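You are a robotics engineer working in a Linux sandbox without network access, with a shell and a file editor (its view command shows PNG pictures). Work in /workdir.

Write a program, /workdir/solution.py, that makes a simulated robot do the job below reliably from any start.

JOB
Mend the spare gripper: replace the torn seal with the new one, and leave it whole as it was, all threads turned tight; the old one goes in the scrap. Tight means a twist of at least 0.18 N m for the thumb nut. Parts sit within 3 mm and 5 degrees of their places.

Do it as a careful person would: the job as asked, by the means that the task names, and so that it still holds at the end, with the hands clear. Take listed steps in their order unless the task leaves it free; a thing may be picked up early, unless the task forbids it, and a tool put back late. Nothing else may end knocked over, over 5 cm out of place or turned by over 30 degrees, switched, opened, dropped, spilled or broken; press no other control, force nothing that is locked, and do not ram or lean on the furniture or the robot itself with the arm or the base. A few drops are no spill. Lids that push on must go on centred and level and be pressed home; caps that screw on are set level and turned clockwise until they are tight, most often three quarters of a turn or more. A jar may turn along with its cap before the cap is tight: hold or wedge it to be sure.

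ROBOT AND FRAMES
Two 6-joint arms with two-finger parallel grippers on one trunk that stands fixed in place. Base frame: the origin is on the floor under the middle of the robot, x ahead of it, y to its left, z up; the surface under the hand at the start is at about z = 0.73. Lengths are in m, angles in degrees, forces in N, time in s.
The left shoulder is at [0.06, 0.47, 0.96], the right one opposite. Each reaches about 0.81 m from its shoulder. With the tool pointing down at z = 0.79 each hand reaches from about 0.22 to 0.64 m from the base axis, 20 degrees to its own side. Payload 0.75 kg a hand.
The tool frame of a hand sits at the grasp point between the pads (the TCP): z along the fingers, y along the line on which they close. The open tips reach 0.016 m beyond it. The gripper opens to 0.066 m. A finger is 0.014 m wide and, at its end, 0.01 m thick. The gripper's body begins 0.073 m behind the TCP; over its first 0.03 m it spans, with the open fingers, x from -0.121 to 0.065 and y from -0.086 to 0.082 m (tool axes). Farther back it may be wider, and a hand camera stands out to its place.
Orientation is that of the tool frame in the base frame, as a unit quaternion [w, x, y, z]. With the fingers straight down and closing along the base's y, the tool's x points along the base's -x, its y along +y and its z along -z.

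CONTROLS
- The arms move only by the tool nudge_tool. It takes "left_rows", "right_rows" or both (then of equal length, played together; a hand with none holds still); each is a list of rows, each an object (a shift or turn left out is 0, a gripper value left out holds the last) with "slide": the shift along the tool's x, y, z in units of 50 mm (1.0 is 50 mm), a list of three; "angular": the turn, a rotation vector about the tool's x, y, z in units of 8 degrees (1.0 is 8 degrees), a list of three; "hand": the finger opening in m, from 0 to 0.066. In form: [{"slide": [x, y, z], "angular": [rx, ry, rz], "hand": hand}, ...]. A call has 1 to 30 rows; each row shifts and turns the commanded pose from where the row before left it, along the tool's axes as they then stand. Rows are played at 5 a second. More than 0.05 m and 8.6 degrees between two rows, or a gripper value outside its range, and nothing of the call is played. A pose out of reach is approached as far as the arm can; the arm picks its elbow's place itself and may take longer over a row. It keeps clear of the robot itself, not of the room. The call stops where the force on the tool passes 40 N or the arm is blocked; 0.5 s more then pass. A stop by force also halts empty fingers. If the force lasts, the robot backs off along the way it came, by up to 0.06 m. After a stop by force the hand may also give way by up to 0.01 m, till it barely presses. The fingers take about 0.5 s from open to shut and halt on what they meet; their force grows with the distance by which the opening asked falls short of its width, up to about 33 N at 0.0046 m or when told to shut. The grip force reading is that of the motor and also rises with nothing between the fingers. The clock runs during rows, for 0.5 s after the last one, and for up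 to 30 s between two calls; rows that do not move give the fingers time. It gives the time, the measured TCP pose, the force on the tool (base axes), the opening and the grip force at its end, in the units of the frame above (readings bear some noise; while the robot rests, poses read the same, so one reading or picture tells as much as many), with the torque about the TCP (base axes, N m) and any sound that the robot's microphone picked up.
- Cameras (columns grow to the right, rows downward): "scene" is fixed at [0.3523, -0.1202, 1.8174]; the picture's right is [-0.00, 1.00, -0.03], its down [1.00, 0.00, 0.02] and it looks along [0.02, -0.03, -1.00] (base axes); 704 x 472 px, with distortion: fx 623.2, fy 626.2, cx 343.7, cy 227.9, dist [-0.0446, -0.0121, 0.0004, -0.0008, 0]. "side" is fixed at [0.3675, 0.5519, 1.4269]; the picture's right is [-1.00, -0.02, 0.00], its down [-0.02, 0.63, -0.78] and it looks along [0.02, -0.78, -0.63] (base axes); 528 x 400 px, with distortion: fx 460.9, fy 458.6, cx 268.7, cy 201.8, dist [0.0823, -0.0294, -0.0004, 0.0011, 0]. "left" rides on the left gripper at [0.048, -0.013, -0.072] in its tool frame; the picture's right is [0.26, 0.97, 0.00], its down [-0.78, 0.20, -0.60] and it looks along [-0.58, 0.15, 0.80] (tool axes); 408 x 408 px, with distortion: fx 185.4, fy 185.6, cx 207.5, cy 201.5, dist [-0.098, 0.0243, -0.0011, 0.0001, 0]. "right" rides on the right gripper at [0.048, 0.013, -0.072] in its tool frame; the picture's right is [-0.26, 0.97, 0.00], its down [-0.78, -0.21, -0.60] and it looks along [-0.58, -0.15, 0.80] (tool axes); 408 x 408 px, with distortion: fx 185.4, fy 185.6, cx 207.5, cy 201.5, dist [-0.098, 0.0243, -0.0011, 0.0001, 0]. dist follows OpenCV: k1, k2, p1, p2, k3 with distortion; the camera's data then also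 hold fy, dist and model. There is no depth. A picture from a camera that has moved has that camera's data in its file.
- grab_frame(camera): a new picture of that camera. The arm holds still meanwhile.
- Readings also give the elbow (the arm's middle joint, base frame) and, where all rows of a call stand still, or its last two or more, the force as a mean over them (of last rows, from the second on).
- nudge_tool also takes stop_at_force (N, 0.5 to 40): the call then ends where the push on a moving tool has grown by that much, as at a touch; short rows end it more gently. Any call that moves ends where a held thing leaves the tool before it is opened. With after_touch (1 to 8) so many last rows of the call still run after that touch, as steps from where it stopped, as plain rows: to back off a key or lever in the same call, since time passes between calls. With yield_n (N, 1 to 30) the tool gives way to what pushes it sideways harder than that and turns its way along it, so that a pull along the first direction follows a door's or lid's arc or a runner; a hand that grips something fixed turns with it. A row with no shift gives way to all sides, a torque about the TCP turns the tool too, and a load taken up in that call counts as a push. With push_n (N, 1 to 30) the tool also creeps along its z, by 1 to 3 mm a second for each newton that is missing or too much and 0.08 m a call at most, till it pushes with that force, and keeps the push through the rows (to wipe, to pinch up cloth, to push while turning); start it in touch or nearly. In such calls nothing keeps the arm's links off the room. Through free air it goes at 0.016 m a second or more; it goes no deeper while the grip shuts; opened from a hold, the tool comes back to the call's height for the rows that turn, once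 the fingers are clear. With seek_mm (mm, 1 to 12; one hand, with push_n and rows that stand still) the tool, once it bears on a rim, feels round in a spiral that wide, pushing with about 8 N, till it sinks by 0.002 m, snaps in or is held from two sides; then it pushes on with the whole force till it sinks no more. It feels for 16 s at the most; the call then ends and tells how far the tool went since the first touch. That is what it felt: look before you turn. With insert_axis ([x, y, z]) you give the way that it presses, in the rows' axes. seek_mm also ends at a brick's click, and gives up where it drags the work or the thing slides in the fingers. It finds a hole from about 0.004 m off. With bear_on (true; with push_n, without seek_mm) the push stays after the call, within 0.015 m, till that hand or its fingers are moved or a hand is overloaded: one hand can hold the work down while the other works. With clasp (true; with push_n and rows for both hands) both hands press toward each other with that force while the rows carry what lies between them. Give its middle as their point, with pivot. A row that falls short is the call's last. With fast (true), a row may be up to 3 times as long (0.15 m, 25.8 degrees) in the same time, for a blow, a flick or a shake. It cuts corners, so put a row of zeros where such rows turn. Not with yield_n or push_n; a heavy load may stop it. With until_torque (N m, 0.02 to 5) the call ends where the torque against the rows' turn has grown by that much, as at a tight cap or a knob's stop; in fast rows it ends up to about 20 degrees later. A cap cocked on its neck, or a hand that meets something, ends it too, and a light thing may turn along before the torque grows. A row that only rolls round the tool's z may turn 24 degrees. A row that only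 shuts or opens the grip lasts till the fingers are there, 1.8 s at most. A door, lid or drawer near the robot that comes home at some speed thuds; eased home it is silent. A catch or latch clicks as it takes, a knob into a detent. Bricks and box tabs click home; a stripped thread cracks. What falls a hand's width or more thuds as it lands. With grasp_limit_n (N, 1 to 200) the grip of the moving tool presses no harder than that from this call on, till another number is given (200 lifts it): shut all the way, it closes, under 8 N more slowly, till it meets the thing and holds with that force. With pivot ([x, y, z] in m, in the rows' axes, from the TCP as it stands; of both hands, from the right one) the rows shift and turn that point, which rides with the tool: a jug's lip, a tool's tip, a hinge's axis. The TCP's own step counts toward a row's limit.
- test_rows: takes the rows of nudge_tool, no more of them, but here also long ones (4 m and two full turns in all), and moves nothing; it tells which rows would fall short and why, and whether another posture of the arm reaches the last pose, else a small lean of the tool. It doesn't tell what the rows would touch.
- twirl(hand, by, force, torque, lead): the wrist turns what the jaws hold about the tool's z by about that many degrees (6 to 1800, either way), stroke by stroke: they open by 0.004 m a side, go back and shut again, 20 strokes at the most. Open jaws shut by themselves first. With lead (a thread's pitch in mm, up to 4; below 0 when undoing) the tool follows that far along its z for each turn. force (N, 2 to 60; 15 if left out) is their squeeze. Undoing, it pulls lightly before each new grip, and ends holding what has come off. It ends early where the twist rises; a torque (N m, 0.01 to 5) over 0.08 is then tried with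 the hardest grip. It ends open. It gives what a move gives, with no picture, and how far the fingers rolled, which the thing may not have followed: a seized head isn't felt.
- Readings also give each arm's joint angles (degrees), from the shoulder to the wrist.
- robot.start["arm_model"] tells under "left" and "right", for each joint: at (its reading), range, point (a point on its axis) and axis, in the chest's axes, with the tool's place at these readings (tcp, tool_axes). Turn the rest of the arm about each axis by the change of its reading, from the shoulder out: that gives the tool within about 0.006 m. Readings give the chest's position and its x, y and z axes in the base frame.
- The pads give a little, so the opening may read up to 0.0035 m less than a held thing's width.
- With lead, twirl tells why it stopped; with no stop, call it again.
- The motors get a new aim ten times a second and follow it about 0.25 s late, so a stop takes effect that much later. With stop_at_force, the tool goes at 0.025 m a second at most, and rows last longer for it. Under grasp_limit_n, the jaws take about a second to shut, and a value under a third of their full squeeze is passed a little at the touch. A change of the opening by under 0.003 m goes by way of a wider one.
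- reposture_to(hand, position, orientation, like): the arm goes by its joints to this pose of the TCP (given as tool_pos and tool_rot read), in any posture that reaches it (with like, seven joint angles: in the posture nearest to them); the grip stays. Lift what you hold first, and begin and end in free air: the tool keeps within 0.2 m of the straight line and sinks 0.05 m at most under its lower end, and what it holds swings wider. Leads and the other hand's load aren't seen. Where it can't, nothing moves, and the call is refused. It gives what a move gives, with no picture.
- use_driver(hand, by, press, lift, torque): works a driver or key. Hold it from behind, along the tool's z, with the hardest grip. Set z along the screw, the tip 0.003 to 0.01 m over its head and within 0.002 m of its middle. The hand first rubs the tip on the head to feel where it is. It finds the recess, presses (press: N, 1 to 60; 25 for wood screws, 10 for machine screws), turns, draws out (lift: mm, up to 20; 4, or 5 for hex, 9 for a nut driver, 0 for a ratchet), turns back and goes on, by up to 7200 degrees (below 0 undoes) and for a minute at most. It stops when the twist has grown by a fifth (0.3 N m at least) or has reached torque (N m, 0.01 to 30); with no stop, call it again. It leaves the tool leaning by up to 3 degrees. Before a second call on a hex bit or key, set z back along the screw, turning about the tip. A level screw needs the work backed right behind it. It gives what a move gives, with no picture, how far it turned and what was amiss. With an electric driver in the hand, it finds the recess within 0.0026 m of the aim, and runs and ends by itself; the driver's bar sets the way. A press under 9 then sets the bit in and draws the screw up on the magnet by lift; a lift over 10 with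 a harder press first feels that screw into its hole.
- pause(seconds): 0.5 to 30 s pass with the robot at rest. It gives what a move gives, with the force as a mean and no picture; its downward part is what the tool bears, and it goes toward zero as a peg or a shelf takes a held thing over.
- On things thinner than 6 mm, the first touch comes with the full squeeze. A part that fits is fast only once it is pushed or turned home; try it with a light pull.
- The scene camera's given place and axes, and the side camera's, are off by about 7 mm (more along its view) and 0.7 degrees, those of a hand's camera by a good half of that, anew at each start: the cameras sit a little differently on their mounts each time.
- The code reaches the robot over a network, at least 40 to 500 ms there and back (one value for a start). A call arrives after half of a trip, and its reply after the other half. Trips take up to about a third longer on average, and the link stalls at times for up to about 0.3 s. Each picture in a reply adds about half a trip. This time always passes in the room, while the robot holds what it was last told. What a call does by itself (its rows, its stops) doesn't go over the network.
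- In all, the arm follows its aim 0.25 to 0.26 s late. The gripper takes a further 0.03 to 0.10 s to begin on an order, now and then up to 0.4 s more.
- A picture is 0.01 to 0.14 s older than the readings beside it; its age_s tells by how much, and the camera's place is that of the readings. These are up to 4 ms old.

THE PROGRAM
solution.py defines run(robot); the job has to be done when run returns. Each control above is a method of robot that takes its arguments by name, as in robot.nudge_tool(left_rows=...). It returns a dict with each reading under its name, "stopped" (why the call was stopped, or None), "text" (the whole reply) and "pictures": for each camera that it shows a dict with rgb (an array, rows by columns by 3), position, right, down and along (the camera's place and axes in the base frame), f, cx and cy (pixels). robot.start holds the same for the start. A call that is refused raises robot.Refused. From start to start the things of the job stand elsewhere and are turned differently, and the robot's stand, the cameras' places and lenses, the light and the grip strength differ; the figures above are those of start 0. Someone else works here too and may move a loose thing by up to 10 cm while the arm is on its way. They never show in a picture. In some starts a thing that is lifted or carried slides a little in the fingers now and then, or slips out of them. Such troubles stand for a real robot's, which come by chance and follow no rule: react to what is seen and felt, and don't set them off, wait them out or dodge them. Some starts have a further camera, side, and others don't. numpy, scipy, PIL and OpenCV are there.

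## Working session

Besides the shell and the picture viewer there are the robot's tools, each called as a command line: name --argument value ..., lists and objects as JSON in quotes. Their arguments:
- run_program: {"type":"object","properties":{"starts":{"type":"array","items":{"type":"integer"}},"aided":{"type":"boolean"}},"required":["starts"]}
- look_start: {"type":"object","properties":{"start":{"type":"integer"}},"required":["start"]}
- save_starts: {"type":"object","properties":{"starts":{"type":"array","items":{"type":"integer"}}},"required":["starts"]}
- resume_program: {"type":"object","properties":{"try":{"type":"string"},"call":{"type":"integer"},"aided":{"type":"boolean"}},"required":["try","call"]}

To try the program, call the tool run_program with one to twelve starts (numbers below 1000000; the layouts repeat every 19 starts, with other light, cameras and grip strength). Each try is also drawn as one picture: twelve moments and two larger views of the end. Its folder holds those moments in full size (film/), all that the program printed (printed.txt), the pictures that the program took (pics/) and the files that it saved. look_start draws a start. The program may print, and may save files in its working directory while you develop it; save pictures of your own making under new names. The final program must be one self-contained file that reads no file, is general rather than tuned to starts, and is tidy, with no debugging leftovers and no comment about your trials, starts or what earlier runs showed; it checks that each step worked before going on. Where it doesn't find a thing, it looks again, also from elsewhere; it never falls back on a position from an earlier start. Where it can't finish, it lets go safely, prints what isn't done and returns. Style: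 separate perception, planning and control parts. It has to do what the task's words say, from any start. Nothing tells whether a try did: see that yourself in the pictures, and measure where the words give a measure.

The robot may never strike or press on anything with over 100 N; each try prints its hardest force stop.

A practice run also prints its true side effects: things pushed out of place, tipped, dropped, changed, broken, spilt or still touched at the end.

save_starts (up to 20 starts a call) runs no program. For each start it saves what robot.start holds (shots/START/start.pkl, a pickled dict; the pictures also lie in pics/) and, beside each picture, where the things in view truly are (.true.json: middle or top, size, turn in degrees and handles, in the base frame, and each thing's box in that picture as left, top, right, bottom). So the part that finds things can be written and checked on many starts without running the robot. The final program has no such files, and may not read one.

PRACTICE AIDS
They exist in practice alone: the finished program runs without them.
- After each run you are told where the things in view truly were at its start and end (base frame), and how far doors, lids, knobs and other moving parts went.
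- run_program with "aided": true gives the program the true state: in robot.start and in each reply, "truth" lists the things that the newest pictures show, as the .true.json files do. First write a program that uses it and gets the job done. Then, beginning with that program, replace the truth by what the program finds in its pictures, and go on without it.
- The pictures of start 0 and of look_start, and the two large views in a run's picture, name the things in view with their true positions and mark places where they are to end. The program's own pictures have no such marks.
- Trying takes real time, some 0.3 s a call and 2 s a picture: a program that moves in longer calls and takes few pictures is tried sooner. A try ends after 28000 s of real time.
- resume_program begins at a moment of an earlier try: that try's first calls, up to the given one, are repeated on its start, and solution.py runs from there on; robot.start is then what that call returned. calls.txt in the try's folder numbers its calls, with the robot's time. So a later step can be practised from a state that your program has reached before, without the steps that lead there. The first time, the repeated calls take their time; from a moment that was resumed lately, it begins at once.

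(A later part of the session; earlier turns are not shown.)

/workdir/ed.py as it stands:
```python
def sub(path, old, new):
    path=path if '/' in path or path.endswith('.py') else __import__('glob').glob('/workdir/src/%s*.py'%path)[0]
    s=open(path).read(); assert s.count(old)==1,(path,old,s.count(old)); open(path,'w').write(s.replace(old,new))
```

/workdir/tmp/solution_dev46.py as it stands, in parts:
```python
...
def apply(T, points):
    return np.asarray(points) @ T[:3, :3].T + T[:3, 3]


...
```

```bash
cd /workdir && cat src/f_planning.py
```

```text
# ----------------------------------------------------------------------------
# Planning: grasps, places and routes that keep clear of everything
# ----------------------------------------------------------------------------

SIDE = 0.62                                              # the arms keep within this far of the robot's middle
PLATFORM = box(0.2, 0.8, 0, 0.885, (-0.007, 0))
BOUNDS = [PLATFORM, *(box(1, 0.2, 0, 2, (0, side * (SIDE + 0.2))) for side in (1, -1))]
WRIST = np.concatenate([
    lattice(mm(*range(-45, 41, 12)), mm(*range(-88, 89, 11)), mm(-69)),
    lattice(mm(*range(-125, -45, 11)), mm(*range(-30, 31, 12)), mm(-69)),
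    lattice(mm(46, 58, 70), mm(*range(-30, 31, 12)), mm(-62)),
    lattice(mm(-125, 70), mm(-30, -10, 10, 30), mm(-85, -105, -125)),
    lattice(mm(-45, -15, 15, 40), mm(-88, 88), mm(-85, -105)),
    lattice(mm(-45, 0, 45), mm(-45, 0, 45), mm(-140, -170, -200, -230))])


@lru_cache(64)
def hand_points(opening):
    """Points all over the hand, in the tool's frame."""
    jaws = []
    for z in np.arange(16, -70, -7):
        low, high, thick = (np.interp(-z, [-16, 15, 33, 60], values)
                            for values in ([-7, -13, -19, -28], [8, 14.5, 18, 22], [10, 15, 24, 36]))
        across = opening / 2 + np.linspace(0, thick, 3) * MM
        jaws.append(lattice(np.linspace(low, high, 3) * MM, np.r_[across, -across], [z * MM]))
    return np.concatenate([*jaws, WRIST])


def thing_points(kind):
    """Points all over the box round a thing, in its own frame."""
    low, high = kind.hull.min(0), kind.hull.max(0)
    return lattice(*(np.linspace(a, b, 2 + int((b - a) / (11 * MM))) for a, b in zip(low, high)))


def loaded_points(arm, opening):
    """Points all over a hand and what it holds, in the tool's frame."""
    load = [apply(arm.held.T, thing_points(arm.held.thing.kind))] if arm.held else []
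    return np.concatenate([hand_points(opening), *load])


class Terrain:
    """How high everything on the bench reaches over each cell of the map, with a margin all round."""

    def __init__(self, bench, without=None, margin=3.5 * MM):
        self.level = bench.level
        low, raised = np.zeros((2, *MAP_SHAPE), np.float32)
        if bench.tray.loose is not None:
            paint(low, map_pixels(apply(bench.where(bench.tray), TRAY_BOTTOM)), TRAY_FLOOR, 0)
        for corners in sorted([*BOUNDS, *bench.solids(without)], key=lambda corners: corners[:, 2].max()):
            paint(raised if corners[:, 2].min() > self.level + BODY_UNDER - MM else low, map_pixels(corners),
                  corners[:, 2].max() - self.level + 0.75 * margin, margin)
        self.floor, self.roof = np.maximum(bench.strange, low), BODY_UNDER - margin
        self.height = np.maximum(self.floor, raised)
        self.empty, self.airy = (cv2.distanceTransform(np.uint8(free), cv2.DIST_L2, 5) * CELL
                                 for free in (bench.bare & (self.height == 0), self.height < 70 * MM))

    def clearance(self, T, points):
        points = apply(T, points)
        return (points[:, 2] - self.level - self.height[cells(points)]).min()

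    def room(self, T, points):
        """Like clearance, but the points may also lie under the spare gripper's body."""
        points = apply(T, points)
        z, where = points[:, 2] - self.level, cells(points)
        return np.maximum(z - self.height[where], np.minimum(z - self.floor[where], self.roof - z)).min()

    def grounded(self, kind, T):
        """The pose let down or raised on to the table or the tray's floor, if it is near that."""
        floor = self.level + min(self.floor[cells(apply(T, kind.middle))], TRAY_FLOOR)
        height = apply(T, kind.hull)[:, 2].min() - floor
        return shift(z=-height) @ T if height < 5 * MM else T


class Grasp:
    """A pose of the tool in a thing's frame. It may be taken `spare` less deep; `ready` ones suit the seat."""

    def __init__(self, centre, closing, approach, lean, depth, spare, width, cost, ready):
        approach = rot(np.array(closing) * lean * DEG) @ approach
        self.T = pose(centre + (depth - TIP_REACH) * approach, np.c_[np.cross(closing, approach), closing, approach])
        self.spare, self.width, self.cost, self.ready = spare, width, cost, ready
        self.opening, self.release = min(OPEN, width + 20 * MM), min(OPEN, width + 10 * MM)


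DOWN = (0, 0, -1)
LEANS = (0, 12, 20, 28, 35, 42, 49, 55, 66, 78, 90, 102, 114, 125, 131, 138, 145, 152, 166, 180)


def lean_cost(lean):
    """Askew grasps cost more, and most of all those that cannot stand a thing upright or tip an upturned one over."""
    return 0.08 * (lean > 0) + 0.001 * min(lean, 50) + 0.15 * (55 < lean < 125 or lean > 145)


def slab_grasps(kind):
    width, thick = np.ptp(kind.hull, axis=0)[[0, 2]]
    return [Grasp(mm(0, along, 0), (side, 0, 0), DOWN, lean, depth, depth + thick - 5 * MM, width,
                  0.004 * abs(along) + 0.005 * abs(lean) - 8 * depth, abs(along) <= 20 and abs(lean) <= 20)
            for along in (0, 10, -10, 20, -20, 35, -35, 50, -50, 64, -64) for lean in range(-50, 51, 10)
            for depth in (mm(3.5) if kind is PLATE else mm(3.5, 9)) for side in (1, -1)]


def nut_grasps():
    """By the rim or, on one that lies on its side, any way round. Some lean away from a wall and keep off it."""
    grasps = [Grasp(mm(0, off, 10), (side, 0, 0), DOWN, -side * lean, *mm(5.5, 6.5, 24.5), lean_cost(lean) + 0.07 * off,
                    lean == 0)
              for off, leans in ((0, LEANS), (4, (12, 20, 28, 152, 166))) for lean in leans for side in (1, -1)
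              if lean or side > 0]
    for yaw, side in product(np.arange(0, 360, 15) * DEG, (0, 1, -1)):
        across, _, closing = rot((0, yaw, 0)).T
        grasps.append(Grasp(mm(0, 0, 8.5) - side * 6 * MM * across, closing, (0, -1, 0), 18 * side, 6.5 * MM, 3 * MM,
                            np.ptp(NUT.hull @ closing), 0.45 + 0.3 * abs(np.sin(2 * yaw)) + 0.1 * abs(side), False))
    return grasps


def finger_grasps():
    """By the blade or the socket, across the finger's width or its thickness."""
    grasps = []
    for side in (1, -1):
        wide, thin = (side, 0, 0), (0, side, 0)
        for lean in [way * lean for lean in LEANS for way in (1, -1) if lean or way > 0]:
            best = mm(0, -3, 45), wide, 8, 19.5, 0.25 * (side > 0 and lean == 0), lean == 0
            for centre, closing, depth, width, cost, ready in (
                    best, (mm(0, -6, 62), wide, 6, 19.5, 0.3, False), (mm(0, -4, 44), thin, 5, 16, 0.4, False),
                    (mm(0, 0, 18), wide, 5, 25.5, 0.3, False), (mm(0, 0, 18), thin, 5, 24, 0.3, False)):
                grasps.append(Grasp(centre, closing, DOWN, lean, depth * MM, 6.5 * MM, width * MM,
                                    cost + lean_cost(abs(lean)), ready))
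    return grasps


GRASPS = {kind: sorted(grasps, key=lambda grasp: grasp.cost) for kind, grasps in [
    (NUT, nut_grasps()), (FINGER, finger_grasps()),
    *((kind, slab_grasps(kind)) for kind in (PLATE, NEW_SEAL, TORN_SEAL))]}


class Hold:
    """How a hand holds a thing, or is going to: T is the thing's pose in the tool's frame."""

    def __init__(self, thing, grasp, T):
        self.thing, self.grasp, self.T = thing, grasp, T


class Plan:
    """Which arm takes the thing from its place with the tool where, and at which pose it lets it go."""

    def __init__(self, arm, hold, place, tool, goal, cost):
        self.arm, self.hold, self.place, self.tool, self.goal, self.cost = arm, hold, place, tool, goal, cost
        self.final = False


def backed(T, distance):
    return T @ shift(z=-distance)


def hover_height(hold):
    """How far back from a grasp the finger tips are clear of the thing."""
    return min(TIP_REACH - apply(hold.T, hold.thing.kind.hull)[:, 2].min() + 30 * MM, 70 * MM)


def strain(arm, T):
    """A cost for how near a pose comes to the arm's limits; infinite beyond them."""
    room = arm.linkage.room(arm.linkage.angles(T) - arm.calibration.offsets(arm.side))
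    return np.inf if room < 3 * DEG else 0.12 * max(0.0, 1 - room / (20 * DEG))


def forearm_clear(arm, T, terrain):
    elbow, wrist = arm.linkage.chain(arm.linkage.angles(T))[1][2:4]
    girth = mm(0, 0, -45) + lattice(mm(-35, 0, 35), mm(-35, 0, 35), [0])
    return terrain.clearance(np.eye(4), (np.linspace(elbow, wrist, 14)[:, None] + girth).reshape(-1, 3)) > 0


def roll_of(arm, T):
    return arm.linkage.angles(T)[5]


def points_down(T):
    """Whether a pose of the tool is steep enough to work with."""
    return T[2, 2] < -np.cos(56 * DEG) and abs(T[2, 1]) < np.sin(40 * DEG)


def grasps_for(kind, rest):
    """The grasps with which a thing can be laid down in that rest."""
    return [grasp for grasp in GRASPS[kind] if points_down(rest @ grasp.T)]


def ready_grasps(kind, bound=np.inf):
    return [grasp for grasp in GRASPS[kind] if grasp.ready and grasp.cost <= bound]


def feasible_grasps(arm, thing, place, terrain, grasps):
    """Those of the grasps that this arm can make on a thing at this place, as (cost, tool pose, hold)."""
    for grasp in grasps:
        for alike in thing.kind.alike if thing.kind is NUT else [np.eye(4)]:
            T = place @ alike @ grasp.T
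            if not points_down(T):
                continue
            points = hand_points(grasp.opening)
            short = max(0.0, 1.5 * MM - terrain.room(T, points)) / -T[2, 2]
            if short > grasp.spare:
                continue
            cost = grasp.cost + max(strain(arm, T), strain(arm, backed(T, 45 * MM)))
            if cost == np.inf:
                continue
            T = backed(T, short)
            hold = Hold(thing, grasp, inv(T) @ place @ alike)
            if (all(terrain.room(backed(T, back), points) > 0 for back in mm(0, 15, 30)) and
                    terrain.room(T, hand_points(grasp.release)) > 0 and
                    terrain.clearance(backed(T, hover_height(hold)), points) > 0 and forearm_clear(arm, T, terrain)):
                repeats = sum(np.linalg.norm(gap(T, other)[3:]) < 25 * DEG for other in thing.tried)
                yield cost + 16 * short + 0.15 * repeats, T, hold


def askew(hold, goal):
    """Where the hand would have to lean far, a small thing is let go tilted and drops into place."""
    kind, T = hold.thing.kind, goal @ inv(hold.T)
    lean, most = np.arcsin(T[2, 0]), {NUT: 20 * DEG, FINGER: 12 * DEG}.get(kind, 0)
    angle = np.clip(lean - np.clip(lean, -38 * DEG, 27 * DEG), -most, most)
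    if not angle:
        return goal
    tilted = T @ turn(y=-angle) @ hold.T
    move = apply(goal, kind.middle) - apply(tilted, kind.middle)
    return shift(*move[:2], apply(goal, kind.hull)[:, 2].min() - apply(tilted, kind.hull)[:, 2].min()) @ tilted


def best_goal(arm, hold, start, goals, terrain, bound=np.inf):
    """The cheapest of the goals (cost, pose) at which the hand can let the thing go, and its cost."""
    best, back, roll = None, inv(hold.T), roll_of(arm, start)
    points = hand_points(hold.grasp.release)
    for cost, goal in goals:
        if cost >= bound:
            break
        if not points_down(goal @ back):
            continue
        goal = askew(hold, goal)
        T = goal @ back
        cost += strain(arm, T) + 0.04 * abs(roll_of(arm, T) - roll)
        if cost < bound and strain(arm, backed(T, 45 * MM)) < np.inf:
            short = max(0.0, -terrain.clearance(T, points))
            T, cost = shift(z=short) @ T, cost + 6 * short + 60 * max(short - 4.5 * MM, 0)
            if (short < 9 * MM and cost < bound and terrain.clearance(backed(T, 30 * MM), points) > 0 and
                    forearm_clear(arm, T, terrain)):
                best, bound = shift(z=short) @ goal, cost
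    return best, bound


def plan_transfer(arm, thing, place, goals, terrain, grasps):
    """The cheapest pair of a grasp and a goal, or None."""
    plan = None
    for cost, T, hold in feasible_grasps(arm, thing, place, terrain, grasps) if goals else ():
        bound = plan.cost if plan else np.inf
        if hold.grasp.cost + goals[0][0] + 0.05 >= bound:
            break
        cost += 0.02 * abs(roll_of(arm, T) - arm.q[5])
        goal, rest = best_goal(arm, hold, T, goals, terrain, bound - cost)
        if goal is not None and cost + rest < bound:
            plan = Plan(arm, hold, place, T, goal, cost + rest)
    return plan


def seat_goals(bench, thing):
    return [(0.0, bench.stand @ bench.seat_of(thing) @ alike) for alike in thing.kind.alike]


def tray_goals(bench):
    """Poses for a seal in the tray: flat in its middle if the hand has room there."""
    goals = [(0.01 * abs(x) + 0.003 * abs(y) + 0.02 * abs(tilt),
              bench.where(bench.tray) @ shift(x * MM, y * MM, TRAY_FLOOR) @ TORN_SEAL.resting((0, tilt)) @ alike)
             for x in (0, 5, -5) for y in (0, 14, -14) for tilt in (0, 8, -8, 16, -16, 24, -24)
             for alike in TORN_SEAL.alike]
    return sorted(goals, key=lambda goal: goal[0])


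def distance_to_lane(points, start, end):
    lane = end - start
    part = np.clip(np.sum((points - start) * lane, -1) / (np.sum(lane * lane, -1) + 1e-9), 0, 1)
    return np.linalg.norm(points - start - part[..., None] * lane, axis=-1)


def spot_costs(bench, thing, spots, near):
    """Spots cost more the longer the ways to and from them are, and the more they are in other things' ways."""
    kind, home = thing.kind, bench.stand[:2, 3]
    out = np.linalg.norm(spots - home, axis=1)
    cost = (0.5 if kind.slab else 0.25) * (out + np.linalg.norm(spots - near[:2], axis=1)) + np.maximum(out - 0.33, 0)
    for other in bench.things:
        for place in (None if other.seated else bench.where(other), other.spot) if other is not thing else ():
            if place is not None:
                there, sizes = place[:2, 3], np.minimum([kind.radius, other.kind.radius], 0.06)
                tall = (kind is FINGER) != (other.kind is FINGER)
                away = np.minimum(distance_to_lane(spots, home, there), distance_to_lane(there, home, spots))
                cost += (2 if tall else 0.5) * np.maximum(sizes.max() + 35 * MM - away, 0)
                apart = sizes.sum() + (80 if tall and (kind.slab or other.kind.slab) else 45) * MM
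                cost += 6 * np.maximum(apart - np.linalg.norm(spots - there, axis=1), 0)
    return cost


def table_goals(bench, thing, worker, arm, terrain, rest, near):
    """Poses on the bare table that the arm reaches, and from which the worker can take the thing on."""
    kind, roomy = thing.kind, Terrain(bench, thing, 10 * MM)
    onward = ready_grasps(kind, 0.04) if rest[2, 2] > 0.9 else grasps_for(kind, kind.rests[int(rest[2, 2] < -0.9)])
    spots = lattice(*(np.arange(low, high, 0.01) for low, high in zip(MAP_LOW, MAP_HIGH)), [bench.level])
    reach = np.max([np.linalg.norm((spots - each.linkage.shoulder)[:, :2], axis=1) for each in (worker, arm)], 0)
    usable = (terrain.empty[cells(spots)] > (35 if kind.slab else 25) * MM) & (reach < 0.6)
    spots, reach = spots[usable], reach[usable]
    costs = spot_costs(bench, thing, spots[:, :2], near) + np.maximum(reach - 0.48, 0) + 6 * np.maximum(reach - 0.54, 0)
    for room, wanted in ((terrain.empty, 55 * MM), (terrain.airy, 115 * MM)):
        costs += 3 * np.maximum(wanted - room[cells(spots)], 0)
    turns = [turn(z=yaw * DEG) @ rest for yaw in range(0, 360, 15 if kind.slab else 30)]
    footprints = np.array([apply(T, thing_points(kind)) for T in turns])
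    goals, tried = [], np.zeros((0, 3))
    for k in np.argsort(costs):
        if sum(cost < costs[k] + 0.1 for cost, _ in goals) > 90 or len(tried) > 120:
            break
        if np.all(np.linalg.norm(tried - spots[k], axis=1) > 19 * MM):
            tried = np.r_[tried, spots[k:k + 1]]
            for j in np.flatnonzero(terrain.empty[cells(spots[k] + footprints)].min(1) > 12 * MM):
                goal = shift(*spots[k]) @ turns[j]
                again = (extra + cost for ground, extra in ((roomy, 0), (terrain, 0.3))
                         for cost, _, _ in feasible_grasps(worker, thing, goal, ground, onward) if cost < 0.45)
                goals += [(costs[k] + cost, goal) for cost in islice(again, 1)]
    return sorted(goals, key=lambda goal: goal[0])


def plan_move(bench, arms, thing, destination):
    """The next move toward the destination: straight there, or else to the table for a better grasp."""
    worker, kind, terrain = arms[0], thing.kind, Terrain(bench, thing)
    place = bench.where(thing) if thing.seated else terrain.grounded(kind, bench.where(thing))
    if destination != "table":
        goals, grasps = ((seat_goals(bench, thing), ready_grasps(kind)) if destination == "seat" else
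                         (tray_goals(bench), GRASPS[kind]))
        plan = plan_transfer(worker, thing, place, goals, terrain, grasps)
        if plan:
            plan.final = True
            return plan
    for rest in kind.rests:
        grasps, plans = grasps_for(kind, rest), []
        for arm in arms:
            if any(feasible_grasps(arm, thing, place, terrain, grasps)):
                goals = table_goals(bench, thing, worker, arm, terrain, rest, place[:3, 3])
                plans.append(plan_transfer(arm, thing, place, goals, terrain, grasps))
        if any(plans):
            return min(filter(None, plans), key=lambda plan: plan.cost)
    return None


def adjusted(bench, plan):
    """The plan's grasp on the thing as it is now seen to lie; None if that differs much, or leaves the hand no room."""
    thing = plan.hold.thing
    moved, T = gap(plan.place, bench.where(thing)), bench.where(thing) @ inv(plan.place) @ plan.tool
    if np.linalg.norm(moved[:3]) > 9 * MM or np.linalg.norm(moved[3:]) > 9 * DEG:
        return None
    level = shift(z=plan.tool[2, 3] - T[2, 3]) @ T
    cramped = Terrain(bench, thing, 1 * MM).room(level, hand_points(plan.hold.grasp.opening)) < -4 * MM
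    return None if cramped and not thing.seated else T


def reserve_spots(bench, worker, helper):
    """Keeps the nearest room for the cover plate, and room where the new seal can change hands."""
    for thing, arm in ((bench.seal, helper), (bench.plate, worker)):
        near, terrain = bench.where(thing)[:3, 3], Terrain(bench, thing)
        goals = table_goals(bench, thing, worker, arm, terrain, thing.kind.rests[0], near)
        thing.spot = goals[0][1] if goals else None


def way_out(arm, bench):
    """The shortest level shift that brings a held thing out from under the spare gripper's body, or None."""
    points = apply(inv(bench.stand) @ arm.tool @ arm.held.T, thing_points(arm.held.thing.kind))
    points = points[points[:, 2] < BODY_TOP - 10 * MM]
    if not len(points):
        return None
    outward = np.arctan2(*points.mean(0)[1::-1])
    terrain, hand = Terrain(bench), hand_points(arm.width)
    for distance in np.arange(0, 0.1, 3 * MM):
        for angle in outward + np.array([0, 20, -20, 40, -40, 60, -60]) * DEG:
            away = distance * rot((0, 0, angle))[:, 0]
            if np.all(np.abs(points + away)[:, :2] < PLATE.hull.max(0)[:2] + 9 * MM, 1).any():
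                continue
            move = shift(*bench.stand[:3, :3] @ away)
            if not distance or terrain.clearance(shift(z=6 * MM) @ move @ arm.tool, hand) > -3 * MM:
                return move if distance else None
    return None


def inward(points):
    """The shift along y that brings the points well within the sides of the work space."""
    limit = SIDE - 8 * MM
    return max(-limit - points[:, 1].min(), 0) + min(limit - points[:, 1].max(), 0)


def route(arm, goal, terrain, points, margin):
    """Poses that lead to the goal as low as they can, drawn taut over whatever is in the way."""
    track = [arm.tool, *trace(arm.tool, goal, arm.angles_for, 12 * MM)]
    aside = [0, *(inward(apply(T, points)) for T in track[1:-1]), 0]
    track = [shift(y=y) @ T for y, T in zip(aside, track)]
    heights = [min(T[2, 3] + max(0.0, margin - terrain.clearance(T, points)),
                   max(track[0][2, 3], goal[2, 3], terrain.level + 0.27 - (points @ T[2, :3]).min())) for T in track]
    poses, here = [], 0
    while True:
        poses.append(shift(z=heights[here] - track[here][2, 3]) @ track[here])
        if here == len(track) - 1:
            return poses
        ahead = 1 + np.flatnonzero([*aside[here + 1:-1], 1])[0]
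        slopes = (np.array(heights[here + 1:][:ahead]) - heights[here]) / np.arange(1, ahead + 1)
        here += 1 + np.flatnonzero(slopes > slopes.max() - 0.1 * MM)[-1]


def viewpoint(arm, target, height, terrain, yaw=0.0):
    """A pose from which the hand's camera has a point in sight: over it, or as near as the arm gets. Or None."""
    outward = unit(target[:2] - arm.linkage.shoulder[:2])
    facing, points = np.arctan2(outward[1], outward[0]), loaded_points(arm, OPEN)
    for back in np.arange(0, 0.26, 0.03):
        T = upright((*(target[:2] - back * outward), terrain.level + height), yaw + facing * min(back / 0.09, 1)) @ FLIP
        T = shift(z=np.clip(30 * MM - terrain.clearance(T, points), 0, max(0.33 - height, 0))) @ T
        if strain(arm, T) < 0.06 and terrain.clearance(T, points) > 20 * MM:
            return T
    return None


def search_pattern(centre, stand):
    """Looks that cover the spare gripper and ever wider rings round a point, as (target, height, yaw, radius)."""
    def ring(radius, angles):
        targets = [centre + radius * rot((0, 0, angle * DEG))[:, 0] for angle in angles]
        return np.maximum(targets, (PLATFORM[:, 0].max() + 0.03, -SIDE, 0))

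    angles = np.array([180, 60, -60, 120, -120, 0])
    return [(centre, 0.2, 0, 0.12), (centre, 0.2, 90, 0.15), (stand, 0.27, 0, 0.12), (centre, 0.2, -90, 0.15),
            *((target, 0.2, 0, 0.15) for target in ring(0.11, angles)),
            *((target, 0.28, 0, 0.2) for target in ring(0.22, angles)),
            *((target, 0.15, angle / 2, 0.15) for target, angle in zip(ring(0.08, angles - 30), angles - 30)),
            *((target, 0.24, 45, 0.2) for target in ring(0.33, range(0, 360, 40)))]


def home_of(arm):
    return upright((0.3, 0.75 * arm.linkage.shoulder[1], TABLE + 0.32)) @ FLIP
```

```bash
cd /workdir && cat src/z_job.py src/g_arm.py
```

```text
# ----------------------------------------------------------------------------
# The job
# ----------------------------------------------------------------------------

class Job:
    """Takes the spare gripper apart, changes its seal and puts it together again."""

    ATTEMPTS = 24

    def __init__(self, robot):
        start, sides = robot.start, ("right", "left")
        chest = pose(start["chest position"], Rotation.from_matrix(np.array(start["chest axes"]).T).as_matrix())
        linkages = {side: Linkage(start["arm_model"][side], chest) for side in sides}
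        calibration = Calibration(linkages, {side: linkages[side].angles(reading_pose(start, side)) for side in sides})
        self.robot, self.bench = robot, Bench(calibration)
        self.arms = [Arm(robot, side, linkages[side], calibration) for side in sides]
        self.hands = Hands(self.bench, self.arms)
        bench = self.bench
        self.steps = [*((thing, "table") for thing in (*bench.fingers, *bench.nuts, bench.plate)), (bench.torn, "tray"),
                      *((thing, "seat") for thing in (bench.seal, bench.plate, *bench.nuts, *bench.fingers))]

    def survey(self):
        """Finds the spare gripper, calibrates both hands on it, finds the tray and the new seal and maps the table."""
        bench = self.bench
        views = [self.calibrate_camera(arm) for arm in self.arms] + self.find_stand()
        self.arms.sort(key=lambda arm: np.linalg.norm(arm.linkage.shoulder - bench.stand[:3, 3]))
        views += self.calibrate_arms()
        self.spot(bench.tray, views, -0.2)
        self.spot(bench.seal, views[::-1], 0.2)
        for view in views:
            if view.arm is self.arms[0]:
                self.hands.eyes.sight_tray(view)
        T = bench.where(bench.seal)
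        bench.note(bench.seal, upright((*T[:2, 3], bench.level + BLOCK_HIGH), yaw_of(T)))
        bench.chart(view.top(bench.level) for view in views)
        reserve_spots(bench, *self.arms)

    def calibrate_camera(self, arm):
        """Takes a hand home and finds where its camera sits; returns the view from there."""
        first = View(arm, self.robot.start["pictures"][arm.side])
        arm.glide((home_of(arm), CRUISE), opening=OPEN)
        view = arm.look()
        arm.mount = fit_mount(arm, [first, view])
        return view

    def find_stand(self):
        """Looks down on the table from one place after another till the spare gripper shows; returns the views."""
        views = []
        for x, y in ((0.33, -0.15), (0.33, 0.15), (0.42, -0.2), (0.42, 0.2), (0.3, 0), (0.4, -0.4), (0.4, 0.4)):
            arm = self.arms[y > 0]
            self.hands.go_home(self.arms[y <= 0])
            arm.glide((upright((x, y, TABLE + 0.33)) @ FLIP, CRUISE))
            views.append(arm.look())
            if self.hands.eyes.sight_stand(views[-1]):
                return views
        raise Missing("the spare gripper cannot be found")

    def calibrate_arms(self):
        """Looks at the spare gripper twice with each hand; returns the views."""
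        (worker, helper), views = self.arms, []
        for arm, aside, height, yaw in ((worker, (-0.02, -0.03), 0.28, 90), (worker, (-0.02, 0.03), 0.28, -90),
                                        (helper, (0, 0), 0.3, 0), (helper, (-0.06, 0.05), 0.26, 25)):
            view = self.hands.look_at(arm, self.bench.stand[:3, 3] + (*aside, 0), height, yaw * DEG)
            if view:
                self.hands.eyes.sight_stand(view)
                views.append(view)
        return views

    def spot(self, thing, views, aside):
        """Finds a thing in one of the views, or else goes looking for it, first that far beside the spare gripper."""
        for view in views:
            T = self.hands.eyes.search(view, thing, view.camera[:3, 3], 0.35)
            if T is not None:
                return self.bench.note(thing, T)
        thing.last_seen = self.bench.stand[:3, 3] + (0, aside, 0)
        self.hands.find(thing)

    def arrived(self, thing, destination):
        if destination == "seat":
            return thing.seated and thing.fast
        if thing.seated:
            return False
        if destination == "tray":
            return self.bench.in_tray(thing) == 1
        return self.bench.height_of(thing) < 12 * MM and self.bench.in_tray(thing) == 0

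    def advance(self, thing, destination):
        """Makes one move toward the destination."""
        hands = self.hands
        plan = plan_move(self.bench, self.arms, thing, destination)
        if plan is None:
            return self.dislodge(thing)
        if destination == "seat" and thing.seated and thing.kind is NUT:
            return hands.tighten(plan)
        hands.take(plan)
        if not plan.final:
            hands.set_down(plan.arm, plan.goal)
        elif destination == "tray":
            hands.scrap(plan.arm, plan.goal)
        else:
            hands.fit(plan.arm, plan.goal)

    def dislodge(self, thing):
        """Makes room round a thing that cannot be taken: pulls off a finger, to push it into the open with."""
        bench = self.bench
        for finger in bench.fingers:
            if finger.seated and finger is not thing:
                self.steps.append((finger, "seat"))
                return self.advance(finger, "table")
        push = plan_push(bench, self.arms, thing)
        bench.pare()
        if not push:
            bench.lose(thing, bench.where(thing)[:3, 3])
            raise Trouble(f"there is no way to take the {thing.name}")
        self.hands.push(thing, *push)

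    def bring(self, thing, destination):
        """Gets a thing to the table, into the tray or fast on its seat, in as many moves as it takes."""
        trouble = None
        for _ in range(self.ATTEMPTS):
            try:
                if trouble:
                    self.hands.recover(trouble)
                trouble = None
                for wanted in (self.bench.tray, thing):
                    if self.bench.where(wanted) is None:
                        self.hands.find(wanted)
                if self.arrived(thing, destination):
                    return
                self.advance(thing, destination)
            except (Trouble, self.robot.Refused) as error:
                print("trying again:", error)
                trouble = error
        raise Trouble(f"the {thing.name} could not be brought to the {destination}")

    def mend(self):
        self.survey()
        while self.steps:
            self.bring(*self.steps[0])
            self.steps.pop(0)

    def withdraw(self, trouble):
        """Lets go of what is still held and takes the hands clear, as far as they can go."""
        for move in (partial(self.hands.recover, trouble), *(partial(self.hands.go_home, arm) for arm in self.arms)):
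            try:
                move()
            except (Trouble, self.robot.Refused) as error:
                print("while withdrawing:", error)


def run(robot):
    job, trouble = Job(robot), None
    try:
        job.mend()
    except Exception as error:                           # whatever went wrong, the hands still have to let go
        trouble = error
        print("stopped:", error)
    job.withdraw(trouble)
    for thing, destination in job.steps:
        print(f"not done: {thing.name} to the {destination}")


# ----------------------------------------------------------------------------
# Control: one arm
# ----------------------------------------------------------------------------

class Trouble(Exception):
    """A step did not work."""


class Slipped(Trouble):
    """The held thing has left the jaws."""


class Missing(Exception):
    """A thing is nowhere to be seen."""


def reading_pose(reply, side):
    w, x, y, z = reply[side + "_tool_rot"]
    return pose(reply[side + "_tool_pos"], Rotation.from_quat([x, y, z, w]).as_matrix())


class Friction:
    """Kalman filter over how far each joint's command must lie from its reading: by its sag, and by its play either
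    way. The rows are relative, so it also finds by how much the robot's command has drifted from the one kept here."""

    PLAY = np.array([0.14, 0.55, 0.36, 0.15, 0.19, 0.18]) * DEG
    STRAY = np.array([0.08, 0.2, 0.18, 0.08, 0.12, 0.1]) * DEG
    WEIGHT = np.array([-1.15, -0.3, -0.4, 0.55]) * DEG

    def __init__(self, linkage):
        self.linkage = linkage
        self.state = np.r_[np.zeros(6), self.PLAY, self.WEIGHT]
        self.covariance = np.diag(np.r_[self.STRAY, 0.22 * self.PLAY, np.full(4, 0.2 * DEG), np.zeros(6)] ** 2)

    @staticmethod
    def slope(q, way):
        upper, fore = np.sin(q[1]), np.sin(q[1] + q[2])
        weight = np.zeros((6, 4))
        weight[1], weight[2, 2] = (upper, fore, 0, way[1] * max(upper, 0)), fore
        return np.c_[np.eye(6), np.diag(way), weight]

    def aim(self, q, way=np.zeros(6)):
        """The command that brings the joints, each moving its way, to these angles, or with no way lets them rest."""
        return q + self.slope(q, way) @ self.state

    def doubt_command(self, q, angles):
        lever = self.linkage.jacobian(q, np.zeros(3)) * angles
        self.covariance[-6:, -6:] += lever @ lever.T

    def learn(self, q, way, short, travel):
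        """Takes in how far each joint fell short of its aim after a move in free air; returns the command's drift."""
        keep = np.r_[np.full(6, np.exp(-0.1 - travel / (10 * DEG))), np.ones(16)]
        P = self.covariance * np.outer(keep, keep)
        P[:6, :6] += np.diag((1 - keep[:6] ** 2) * self.STRAY ** 2)
        moved = np.abs(way) == 1
        slope = np.c_[self.slope(q, way), -np.linalg.inv(self.linkage.jacobian(q, np.zeros(3)))][moved]
        doubt = slope @ P @ slope.T + np.eye(moved.sum()) * (0.06 * DEG) ** 2
        gain, limit = P @ slope.T @ np.linalg.inv(doubt), 3 * np.sqrt(np.diag(doubt))
        state = np.r_[self.state, np.zeros(6)]
        state = keep * state + gain @ np.clip(short[moved] + slope @ (state - keep * state), -limit, limit)
        state[6:12] = np.clip(state[6:12], 0.5 * self.PLAY, 1.8 * self.PLAY)
        self.state, self.covariance = state[:-6], P - gain @ slope @ P
        return step(state[-6:])


class Arm:
    """Moves one hand to true poses in spite of its joints' offsets, sag and friction."""

    def __init__(self, robot, side, linkage, calibration):
        self.robot, self.side, self.linkage, self.calibration = robot, side, linkage, calibration
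        self.reply = robot.start
        self.given_mount = inv(reading_pose(self.reply, side)) @ Picture(robot.start["pictures"][side]).reported
        self.mount = self.given_mount
        self.friction = Friction(linkage)
        self.command = linkage.tool(self.friction.aim(self.q))
        self.friction.doubt_command(self.q, 0.7 * DEG)
        self.held = None
        self.heard = ""
        self.sightings = 0

    @property
    def q(self):
        return self.linkage.angles(reading_pose(self.reply, self.side))

    @property
    def tool(self):
        return self.calibration.true_tool(self.side, self.q)

    @property
    def width(self):
        return self.reply[self.side + "_gripper_width"]

    @property
    def force(self):
        return np.array(self.reply[self.side + "_wrist_force"])

    @property
    def twist(self):
        """The torque that resists a clockwise roll."""
        return -reading_pose(self.reply, self.side)[:3, 2] @ self.reply[self.side + "_moment"]

    def angles_for(self, T):
        return self.calibration.angles_for(self.side, T)

    def look(self):
        return View(self, self.robot.grab_frame(camera=self.side)["pictures"][self.side])

    def send(self, rows, **options):
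        """Plays rows of (twist, opening); returns why the arm stopped early, if it did."""
        for first in range(0, len(rows), 30):
            batch, command = [], self.command
            for move, opening in rows[first:first + 30]:
                batch.append({"slide": (move[:3] / 0.05).tolist(), "angular": (move[3:] / (8 * DEG)).tolist()})
                if opening is not None:
                    batch[-1]["hand"] = float(opening)
                command = command @ step(move)
            self.reply = self.robot.nudge_tool(**{self.side + "_rows": batch}, **options)
            stopped = self.reply["stopped"]
            if stopped:                                  # the robot then holds the arm about where it stands
                command = self.linkage.tool(0.2 * self.q + 0.8 * self.friction.aim(self.q))
            self.command = command
            self.friction.doubt_command(self.q, 1.5 * Friction.PLAY if stopped else 0.025 * DEG)
            self.heard += " " + str(self.reply.get("heard") or "")
            if self.held and (self.width < 6 * MM or "left the tool" in (stopped or "")):
                raise Slipped(f"the {self.held.thing.name} slipped out of the jaws")
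            if stopped:
                return stopped
        return None

    def rows_to(self, aims, opening=None):
        """The rows that command these angles one after another."""
        rows, here = [], self.command
        for q in aims:
            target = self.linkage.tool(q)
            whole = gap(here, target)
            parts = int(np.ceil(max(np.linalg.norm(whole[:3]) / 0.048, np.linalg.norm(whole[3:]) / (8.4 * DEG), 1e-6)))
            for remaining in range(parts, 0, -1):
                move = gap(here, target) / remaining
                rows.append((move, None if rows else opening))
                here = here @ step(move)
        return rows

    def follow(self, path, opening=None, free=True, **options):
        """Runs along a list of angles, leading each joint by its friction, and relaxes at the end."""
        start = here = self.q
        way, aims = np.zeros(6), []
        for q in path:
            way, here = np.clip(way + (q - here) / (0.05 * DEG), -1, 1), q
            aims.append(self.friction.aim(q, way))
        stopped = self.send(self.rows_to([*aims, aims[-1], aims[-1], self.friction.aim(here)], opening), **options)
        if free and not stopped:
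            self.command = self.friction.learn(here, way, here - self.q, np.abs(here - start)[:3].max()) @ self.command
        return stopped

    def glide(self, *legs, **options):
        """Moves the tool along straight legs, each a pose and a pace per row, with eased corners and ends."""
        track = [self.tool]
        for T, pace in legs:
            track += trace(track[-1], T, self.angles_for, pace)
        return self.follow(eased(np.array([self.q, *map(self.angles_for, track[1:])])), **options)

    def relax(self, opening=None):
        """Takes the push off the hand where it stands, and then sets the jaws."""
        rows = self.rows_to([self.friction.aim(self.q)])
        self.send(rows if opening is None else [*rows, (np.zeros(6), opening), (np.zeros(6), None)])

    def grip(self, opening):
        """Sets the jaws, a little higher up if their tips catch on what is under them; returns how wide they stand."""
        for _ in range(3):
            if not self.send([(np.zeros(6), opening), (np.zeros(6), None)]):
                return self.width
            self.sink(-1.5 * MM)
        raise Trouble(f"the {self.side} jaws are blocked")

    def roll(self, angle, rate=22 * DEG, **options):
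        count = int(np.ceil(abs(angle) / rate))
        return self.send([(np.r_[np.zeros(5), angle / count], None)] * count, **options)

    def lever(self, point):
        """How a point of the tool moves, and the tool turns, with each joint."""
        return self.linkage.jacobian(self.q, apply(reading_pose(self.reply, self.side), point))

    def settle(self, T, point=(0, 0, 0), across=1.0 * MM, height=1.5 * MM, spin=1.0 * DEG, tries=3, free=True):
        """Brings a point of the tool to where it is with the tool at T, by the shoulder and the wrist if they can."""
        for left in range(tries, -1, -1):
            now = self.tool
            miss = np.r_[apply(T, point) - apply(now, point), rotvec(T[:3, :3] @ now[:3, :3].T)]
            sideways, askew = np.linalg.norm(miss[:2]), np.linalg.norm(miss[3:5]) > 1.6 * DEG
            if sideways < across and abs(miss[2]) < height and abs(miss[5]) < spin and not askew:
                return True
            if not left:
                return False
            change = self.angles_for(T) - self.q
            if not askew and sideways < 3 * MM and abs(miss[2]) < 6 * MM:
                used = [True, True, abs(miss[2]) > 0.8 * height, abs(miss[5]) > 0.6 * spin]
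                joints, axes = np.array([3, 4, 1, 5])[used], np.array([0, 1, 2, 5])[used]
                change = np.zeros(6)
                change[joints] = np.linalg.lstsq(self.lever(point)[np.ix_(axes, joints)], miss[axes], rcond=None)[0]
            if self.follow([self.q + change], free=free):
                return False

    def lifted(self, T, height):
        """The pose from which the shoulder alone lowers the tool by that height to T."""
        q = self.angles_for(T)
        q[1] += height / self.linkage.jacobian(q)[2, 1]
        return self.calibration.true_tool(self.side, q)

    def sink(self, depth):
        """Lowers the tool by the shoulder alone, so that the other joints' friction cannot bend its way."""
        change = np.eye(6)[1] * -depth / self.lever(np.zeros(3))[2, 1]
        return self.follow([self.q + part * change for part in (0.25, 0.5, 0.75, 1)], free=False)

    def stir(self, depth, point, centre, radius):
        """Bears down like sink while the wrist leads a point of the tool in a spiral round a centre nearby."""
        lever = self.lever(point)
        down = np.eye(6)[1] * -depth / lever[2, 1]
        sideways = np.eye(6)[:, 3:5] @ np.linalg.inv(lever[:2, 3:5])
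        spiral = [radius * np.sin(angle) * rot((0, 0, 6 * angle))[:2, 0] for angle in np.linspace(0, np.pi, 22)]
        return self.follow([self.q + down + sideways @ (centre + offset) for offset in spiral], free=False)
```

```bash
cd /workdir && cp -r src tmp/src_050 && cp tmp/src_046/f_rake.py src/f_rake.py && python3 - <<'E'
from ed import sub
sub('f_rake', "            tips = apply(stance, self.points)\n", "            tips = apply(stance, self.points[self.points[:, 2] > 0])\n")
E
diff tmp/src_046/f_rake.py src/f_rake.py; awk 'length>120{print FILENAME": "FNR": "length}' src/*.py; cat x_tray.py x_monkey.py; cat t61.py t63.py
```

```text
65c65
<             tips = apply(stance, self.points)
---
>             tips = apply(stance, self.points[self.points[:, 2] > 0])

import random as _random
def _truth(name):
    ROBOT.grab_frame(camera='scene')
    return [(np.round(np.array(t['centre'])*1e3-(0,0,730)).tolist(),t.get('tilt'),t.get('yaw')) for t in ROBOT.truth if t['name']==name and 'centre' in t]
def _mend_tray(s):
    rng=_random.Random(int(s.robot.start['right_tool_pos'][0]*1e4)+SEED)
    s.survey();b=s.bench;s.ATTEMPTS=14
    for st in s.steps[:3]: s.bring(*st)
    s.steps=[]
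    nut=b.nuts[0];arm=s.arms[0];h=s.hands
    for k in range(N):
        try:
            for _ in range(20):
                sx,sy=rng.choice([(1,1),(1,-1),(-1,1),(-1,-1),(1,0),(-1,0),(-1,0),(0,1),(0,-1)])
                x=sx*43.5*MM if sx else rng.uniform(-.03,.03);y=sy*rng.uniform(.075,.0885) if sy else rng.uniform(-.05,.05)
                rest=NUT.rests[rng.choice([0,1,1])]
                yaws=[rng.uniform(0,360) for _ in range(8)]
                goals=[(0.0,b.where(b.tray)@shift(x,y,.033)@turn(z=yw*DEG)@rest) for yw in yaws]
                ter=Terrain(b,nut)
                plan=plan_transfer(arm,nut,ter.grounded(NUT,b.where(nut)),goals,ter,grasps_for(NUT,rest))
                if plan: break
            h.take(plan);T=plan.goal@inv(arm.held.T);h.travel(arm,T);arm.settle(T,arm.held.T[:3,3])
            arm.held=None;arm.grip(.034);arm.glide((shift(z=.06)@arm.tool,CAREFUL));b.lose(nut,T[:3,3]*(1,1,0)+(0,0,.74));h.go_home(arm)
        except Trouble as e:
            say('>>> set-up trouble',e);h.recover(e)
        tr=_truth('thumb nut');ty=_truth('scrap tray');t0=ROBOT.time
        rel=[np.round(apply(inv(b.where(b.tray)),np.array(t[0])*MM+(0,0,.73))*1e3).tolist() for t in tr]
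        say('>>> CASE',k,'aim',round(x*1e3),round(y*1e3),'nut',[(r,t[1]) for r,t in zip(rel,tr) if r[2]<60],'tray',ty)
        try:
            s.bring(nut,'table');say('>>> RESULT ok %.0fs'%(ROBOT.time-t0))
            for _ in range(6):
                if tilt_of(b.where(nut))<20*DEG: break
                try: s.advance(nut,'table')
                except Trouble as e: say('>>> righting',e);h.recover(e);s.bring(nut,'table')
        except (Trouble,Missing) as e:
            say('>>> RESULT FAILED',e,_truth('thumb nut'));return
Job.mend=_mend_tray
SEED,N=0,6

import random as _random
RATE={'thumb nut':.022,'finger':.003,'cover plate':.008,'new seal':.008,'torn seal':.008}
_send=Arm.send
_rng=_random.Random()
def _send_drop(s,rows,**o):
    if s.held and len(rows)>3 and DROPS[0]<4:
        for k in range(1,len(rows)-2):
            if _rng.random()<RATE[s.held.thing.name]:
                held=s.held
                stopped=_send(s,rows[:k-1],**o) if k>30 else None
                if stopped: return stopped
                s.held=None;DROPS[0]+=1
                stopped=_send(s,[*rows[k-1 if k>30 else 0:k],(rows[k][0],min(OPEN,s.width+.008)),*rows[k+1:k+2]])
                s.held=held
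                if stopped: return stopped
                at=s.tool@held.T;vv=s.tool[:3,:3]@rows[k][0][:3]/.2
                _send(s,[(np.zeros(6),None)]*4)
                ROBOT.grab_frame(camera='scene')
                name=_TRUE.get(held.thing.name,held.thing.name)
                say('  !! MONKEY dropped',held.thing.name,'at',fp(at),'v',vv,'now',[(np.round(np.array(t['centre'])*1e3-(0,0,730)).tolist(),t.get('tilt')) for t in ROBOT.truth if t['name']==name and 'centre' in t])
                raise Slipped(f"the {held.thing.name} slipped out of the jaws")
    return _send(s,rows,**o)
DROPS=[0]
Arm.send=_send_drop
from t60 import *
from multiprocessing import Pool
def place(rest,yaw,sx,sy,gapx=0,gapy=0):
    T=turn(z=yaw*DEG)@rest
    h=apply(T,NUT.hull)
    x=sx*(57*MM-gapx-(sx*h[:,0]).max()) if sx else 0
    y=sy*(102*MM-gapy-(sy*h[:,1]).max()) if sy else 0
    return tidied(NUT,b.where(b.tray)@shift(x,y,TRAY_FLOOR)@T)
def ok(args):
    k,yaw,sx,sy,gx,gy=args
    T=place(NUT.rests[k],yaw,sx,sy,gx,gy);b.note(nut,T)
    ter=Terrain(b,nut)
    gs=[g for g in GRASPS[NUT] if any(points_down(r@g.T) for r in NUT.rests)]
    return any(any(feasible_grasps(a,nut,T,ter,gs)) for a in job.arms)
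if __name__=='__main__':
    with Pool(8) as P:
      for name,k,yaws in (('upright',0,[0]),('reversed',2,[0]),('rim',1,range(0,360,15))):
        print(name)
        for sx,sy,gx,gy in [(0,0,0,0),(-1,0,0,0),(1,0,0,0),(0,1,0,0),(0,-1,0,0),(-1,0,.004,0),(-1,1,0,.04),(-1,1,0,.02),(-1,1,0,0),(1,-1,0,.02),(1,-1,0,0)]:
            r=P.map(ok,[(k,y,sx,sy,gx,gy) for y in yaws])
            print('  ',(sx,sy,gx,gy),''.join('#' if x else '.' for x in r))
from t61 import *
for k,yaw,sx,sy,gx,gy in [(0,0,-1,1,0,0),(0,0,1,-1,0,0),(0,0,1,1,0,.02),(1,90,-1,1,0,0),(1,0,-1,1,0,0),(1,270,1,-1,0,0),(1,45,1,1,0,0),(1,90,-1,-1,0,.02)]:
    T=place(NUT.rests[k],yaw,sx,sy,gx,gy);b.note(nut,T);t=time.time()
    p=plan_push(b,job.arms,nut)
    print((k,yaw,sx,sy,gx,gy),apply(T,NUT.middle)*1e3,*((type(p[0]).__name__,p[0].arm.side,bool(p[0].rake),ft(p[1]),ft(p[2])) if p else ('NONE',)),'%.1fs'%(time.time()-t))
```

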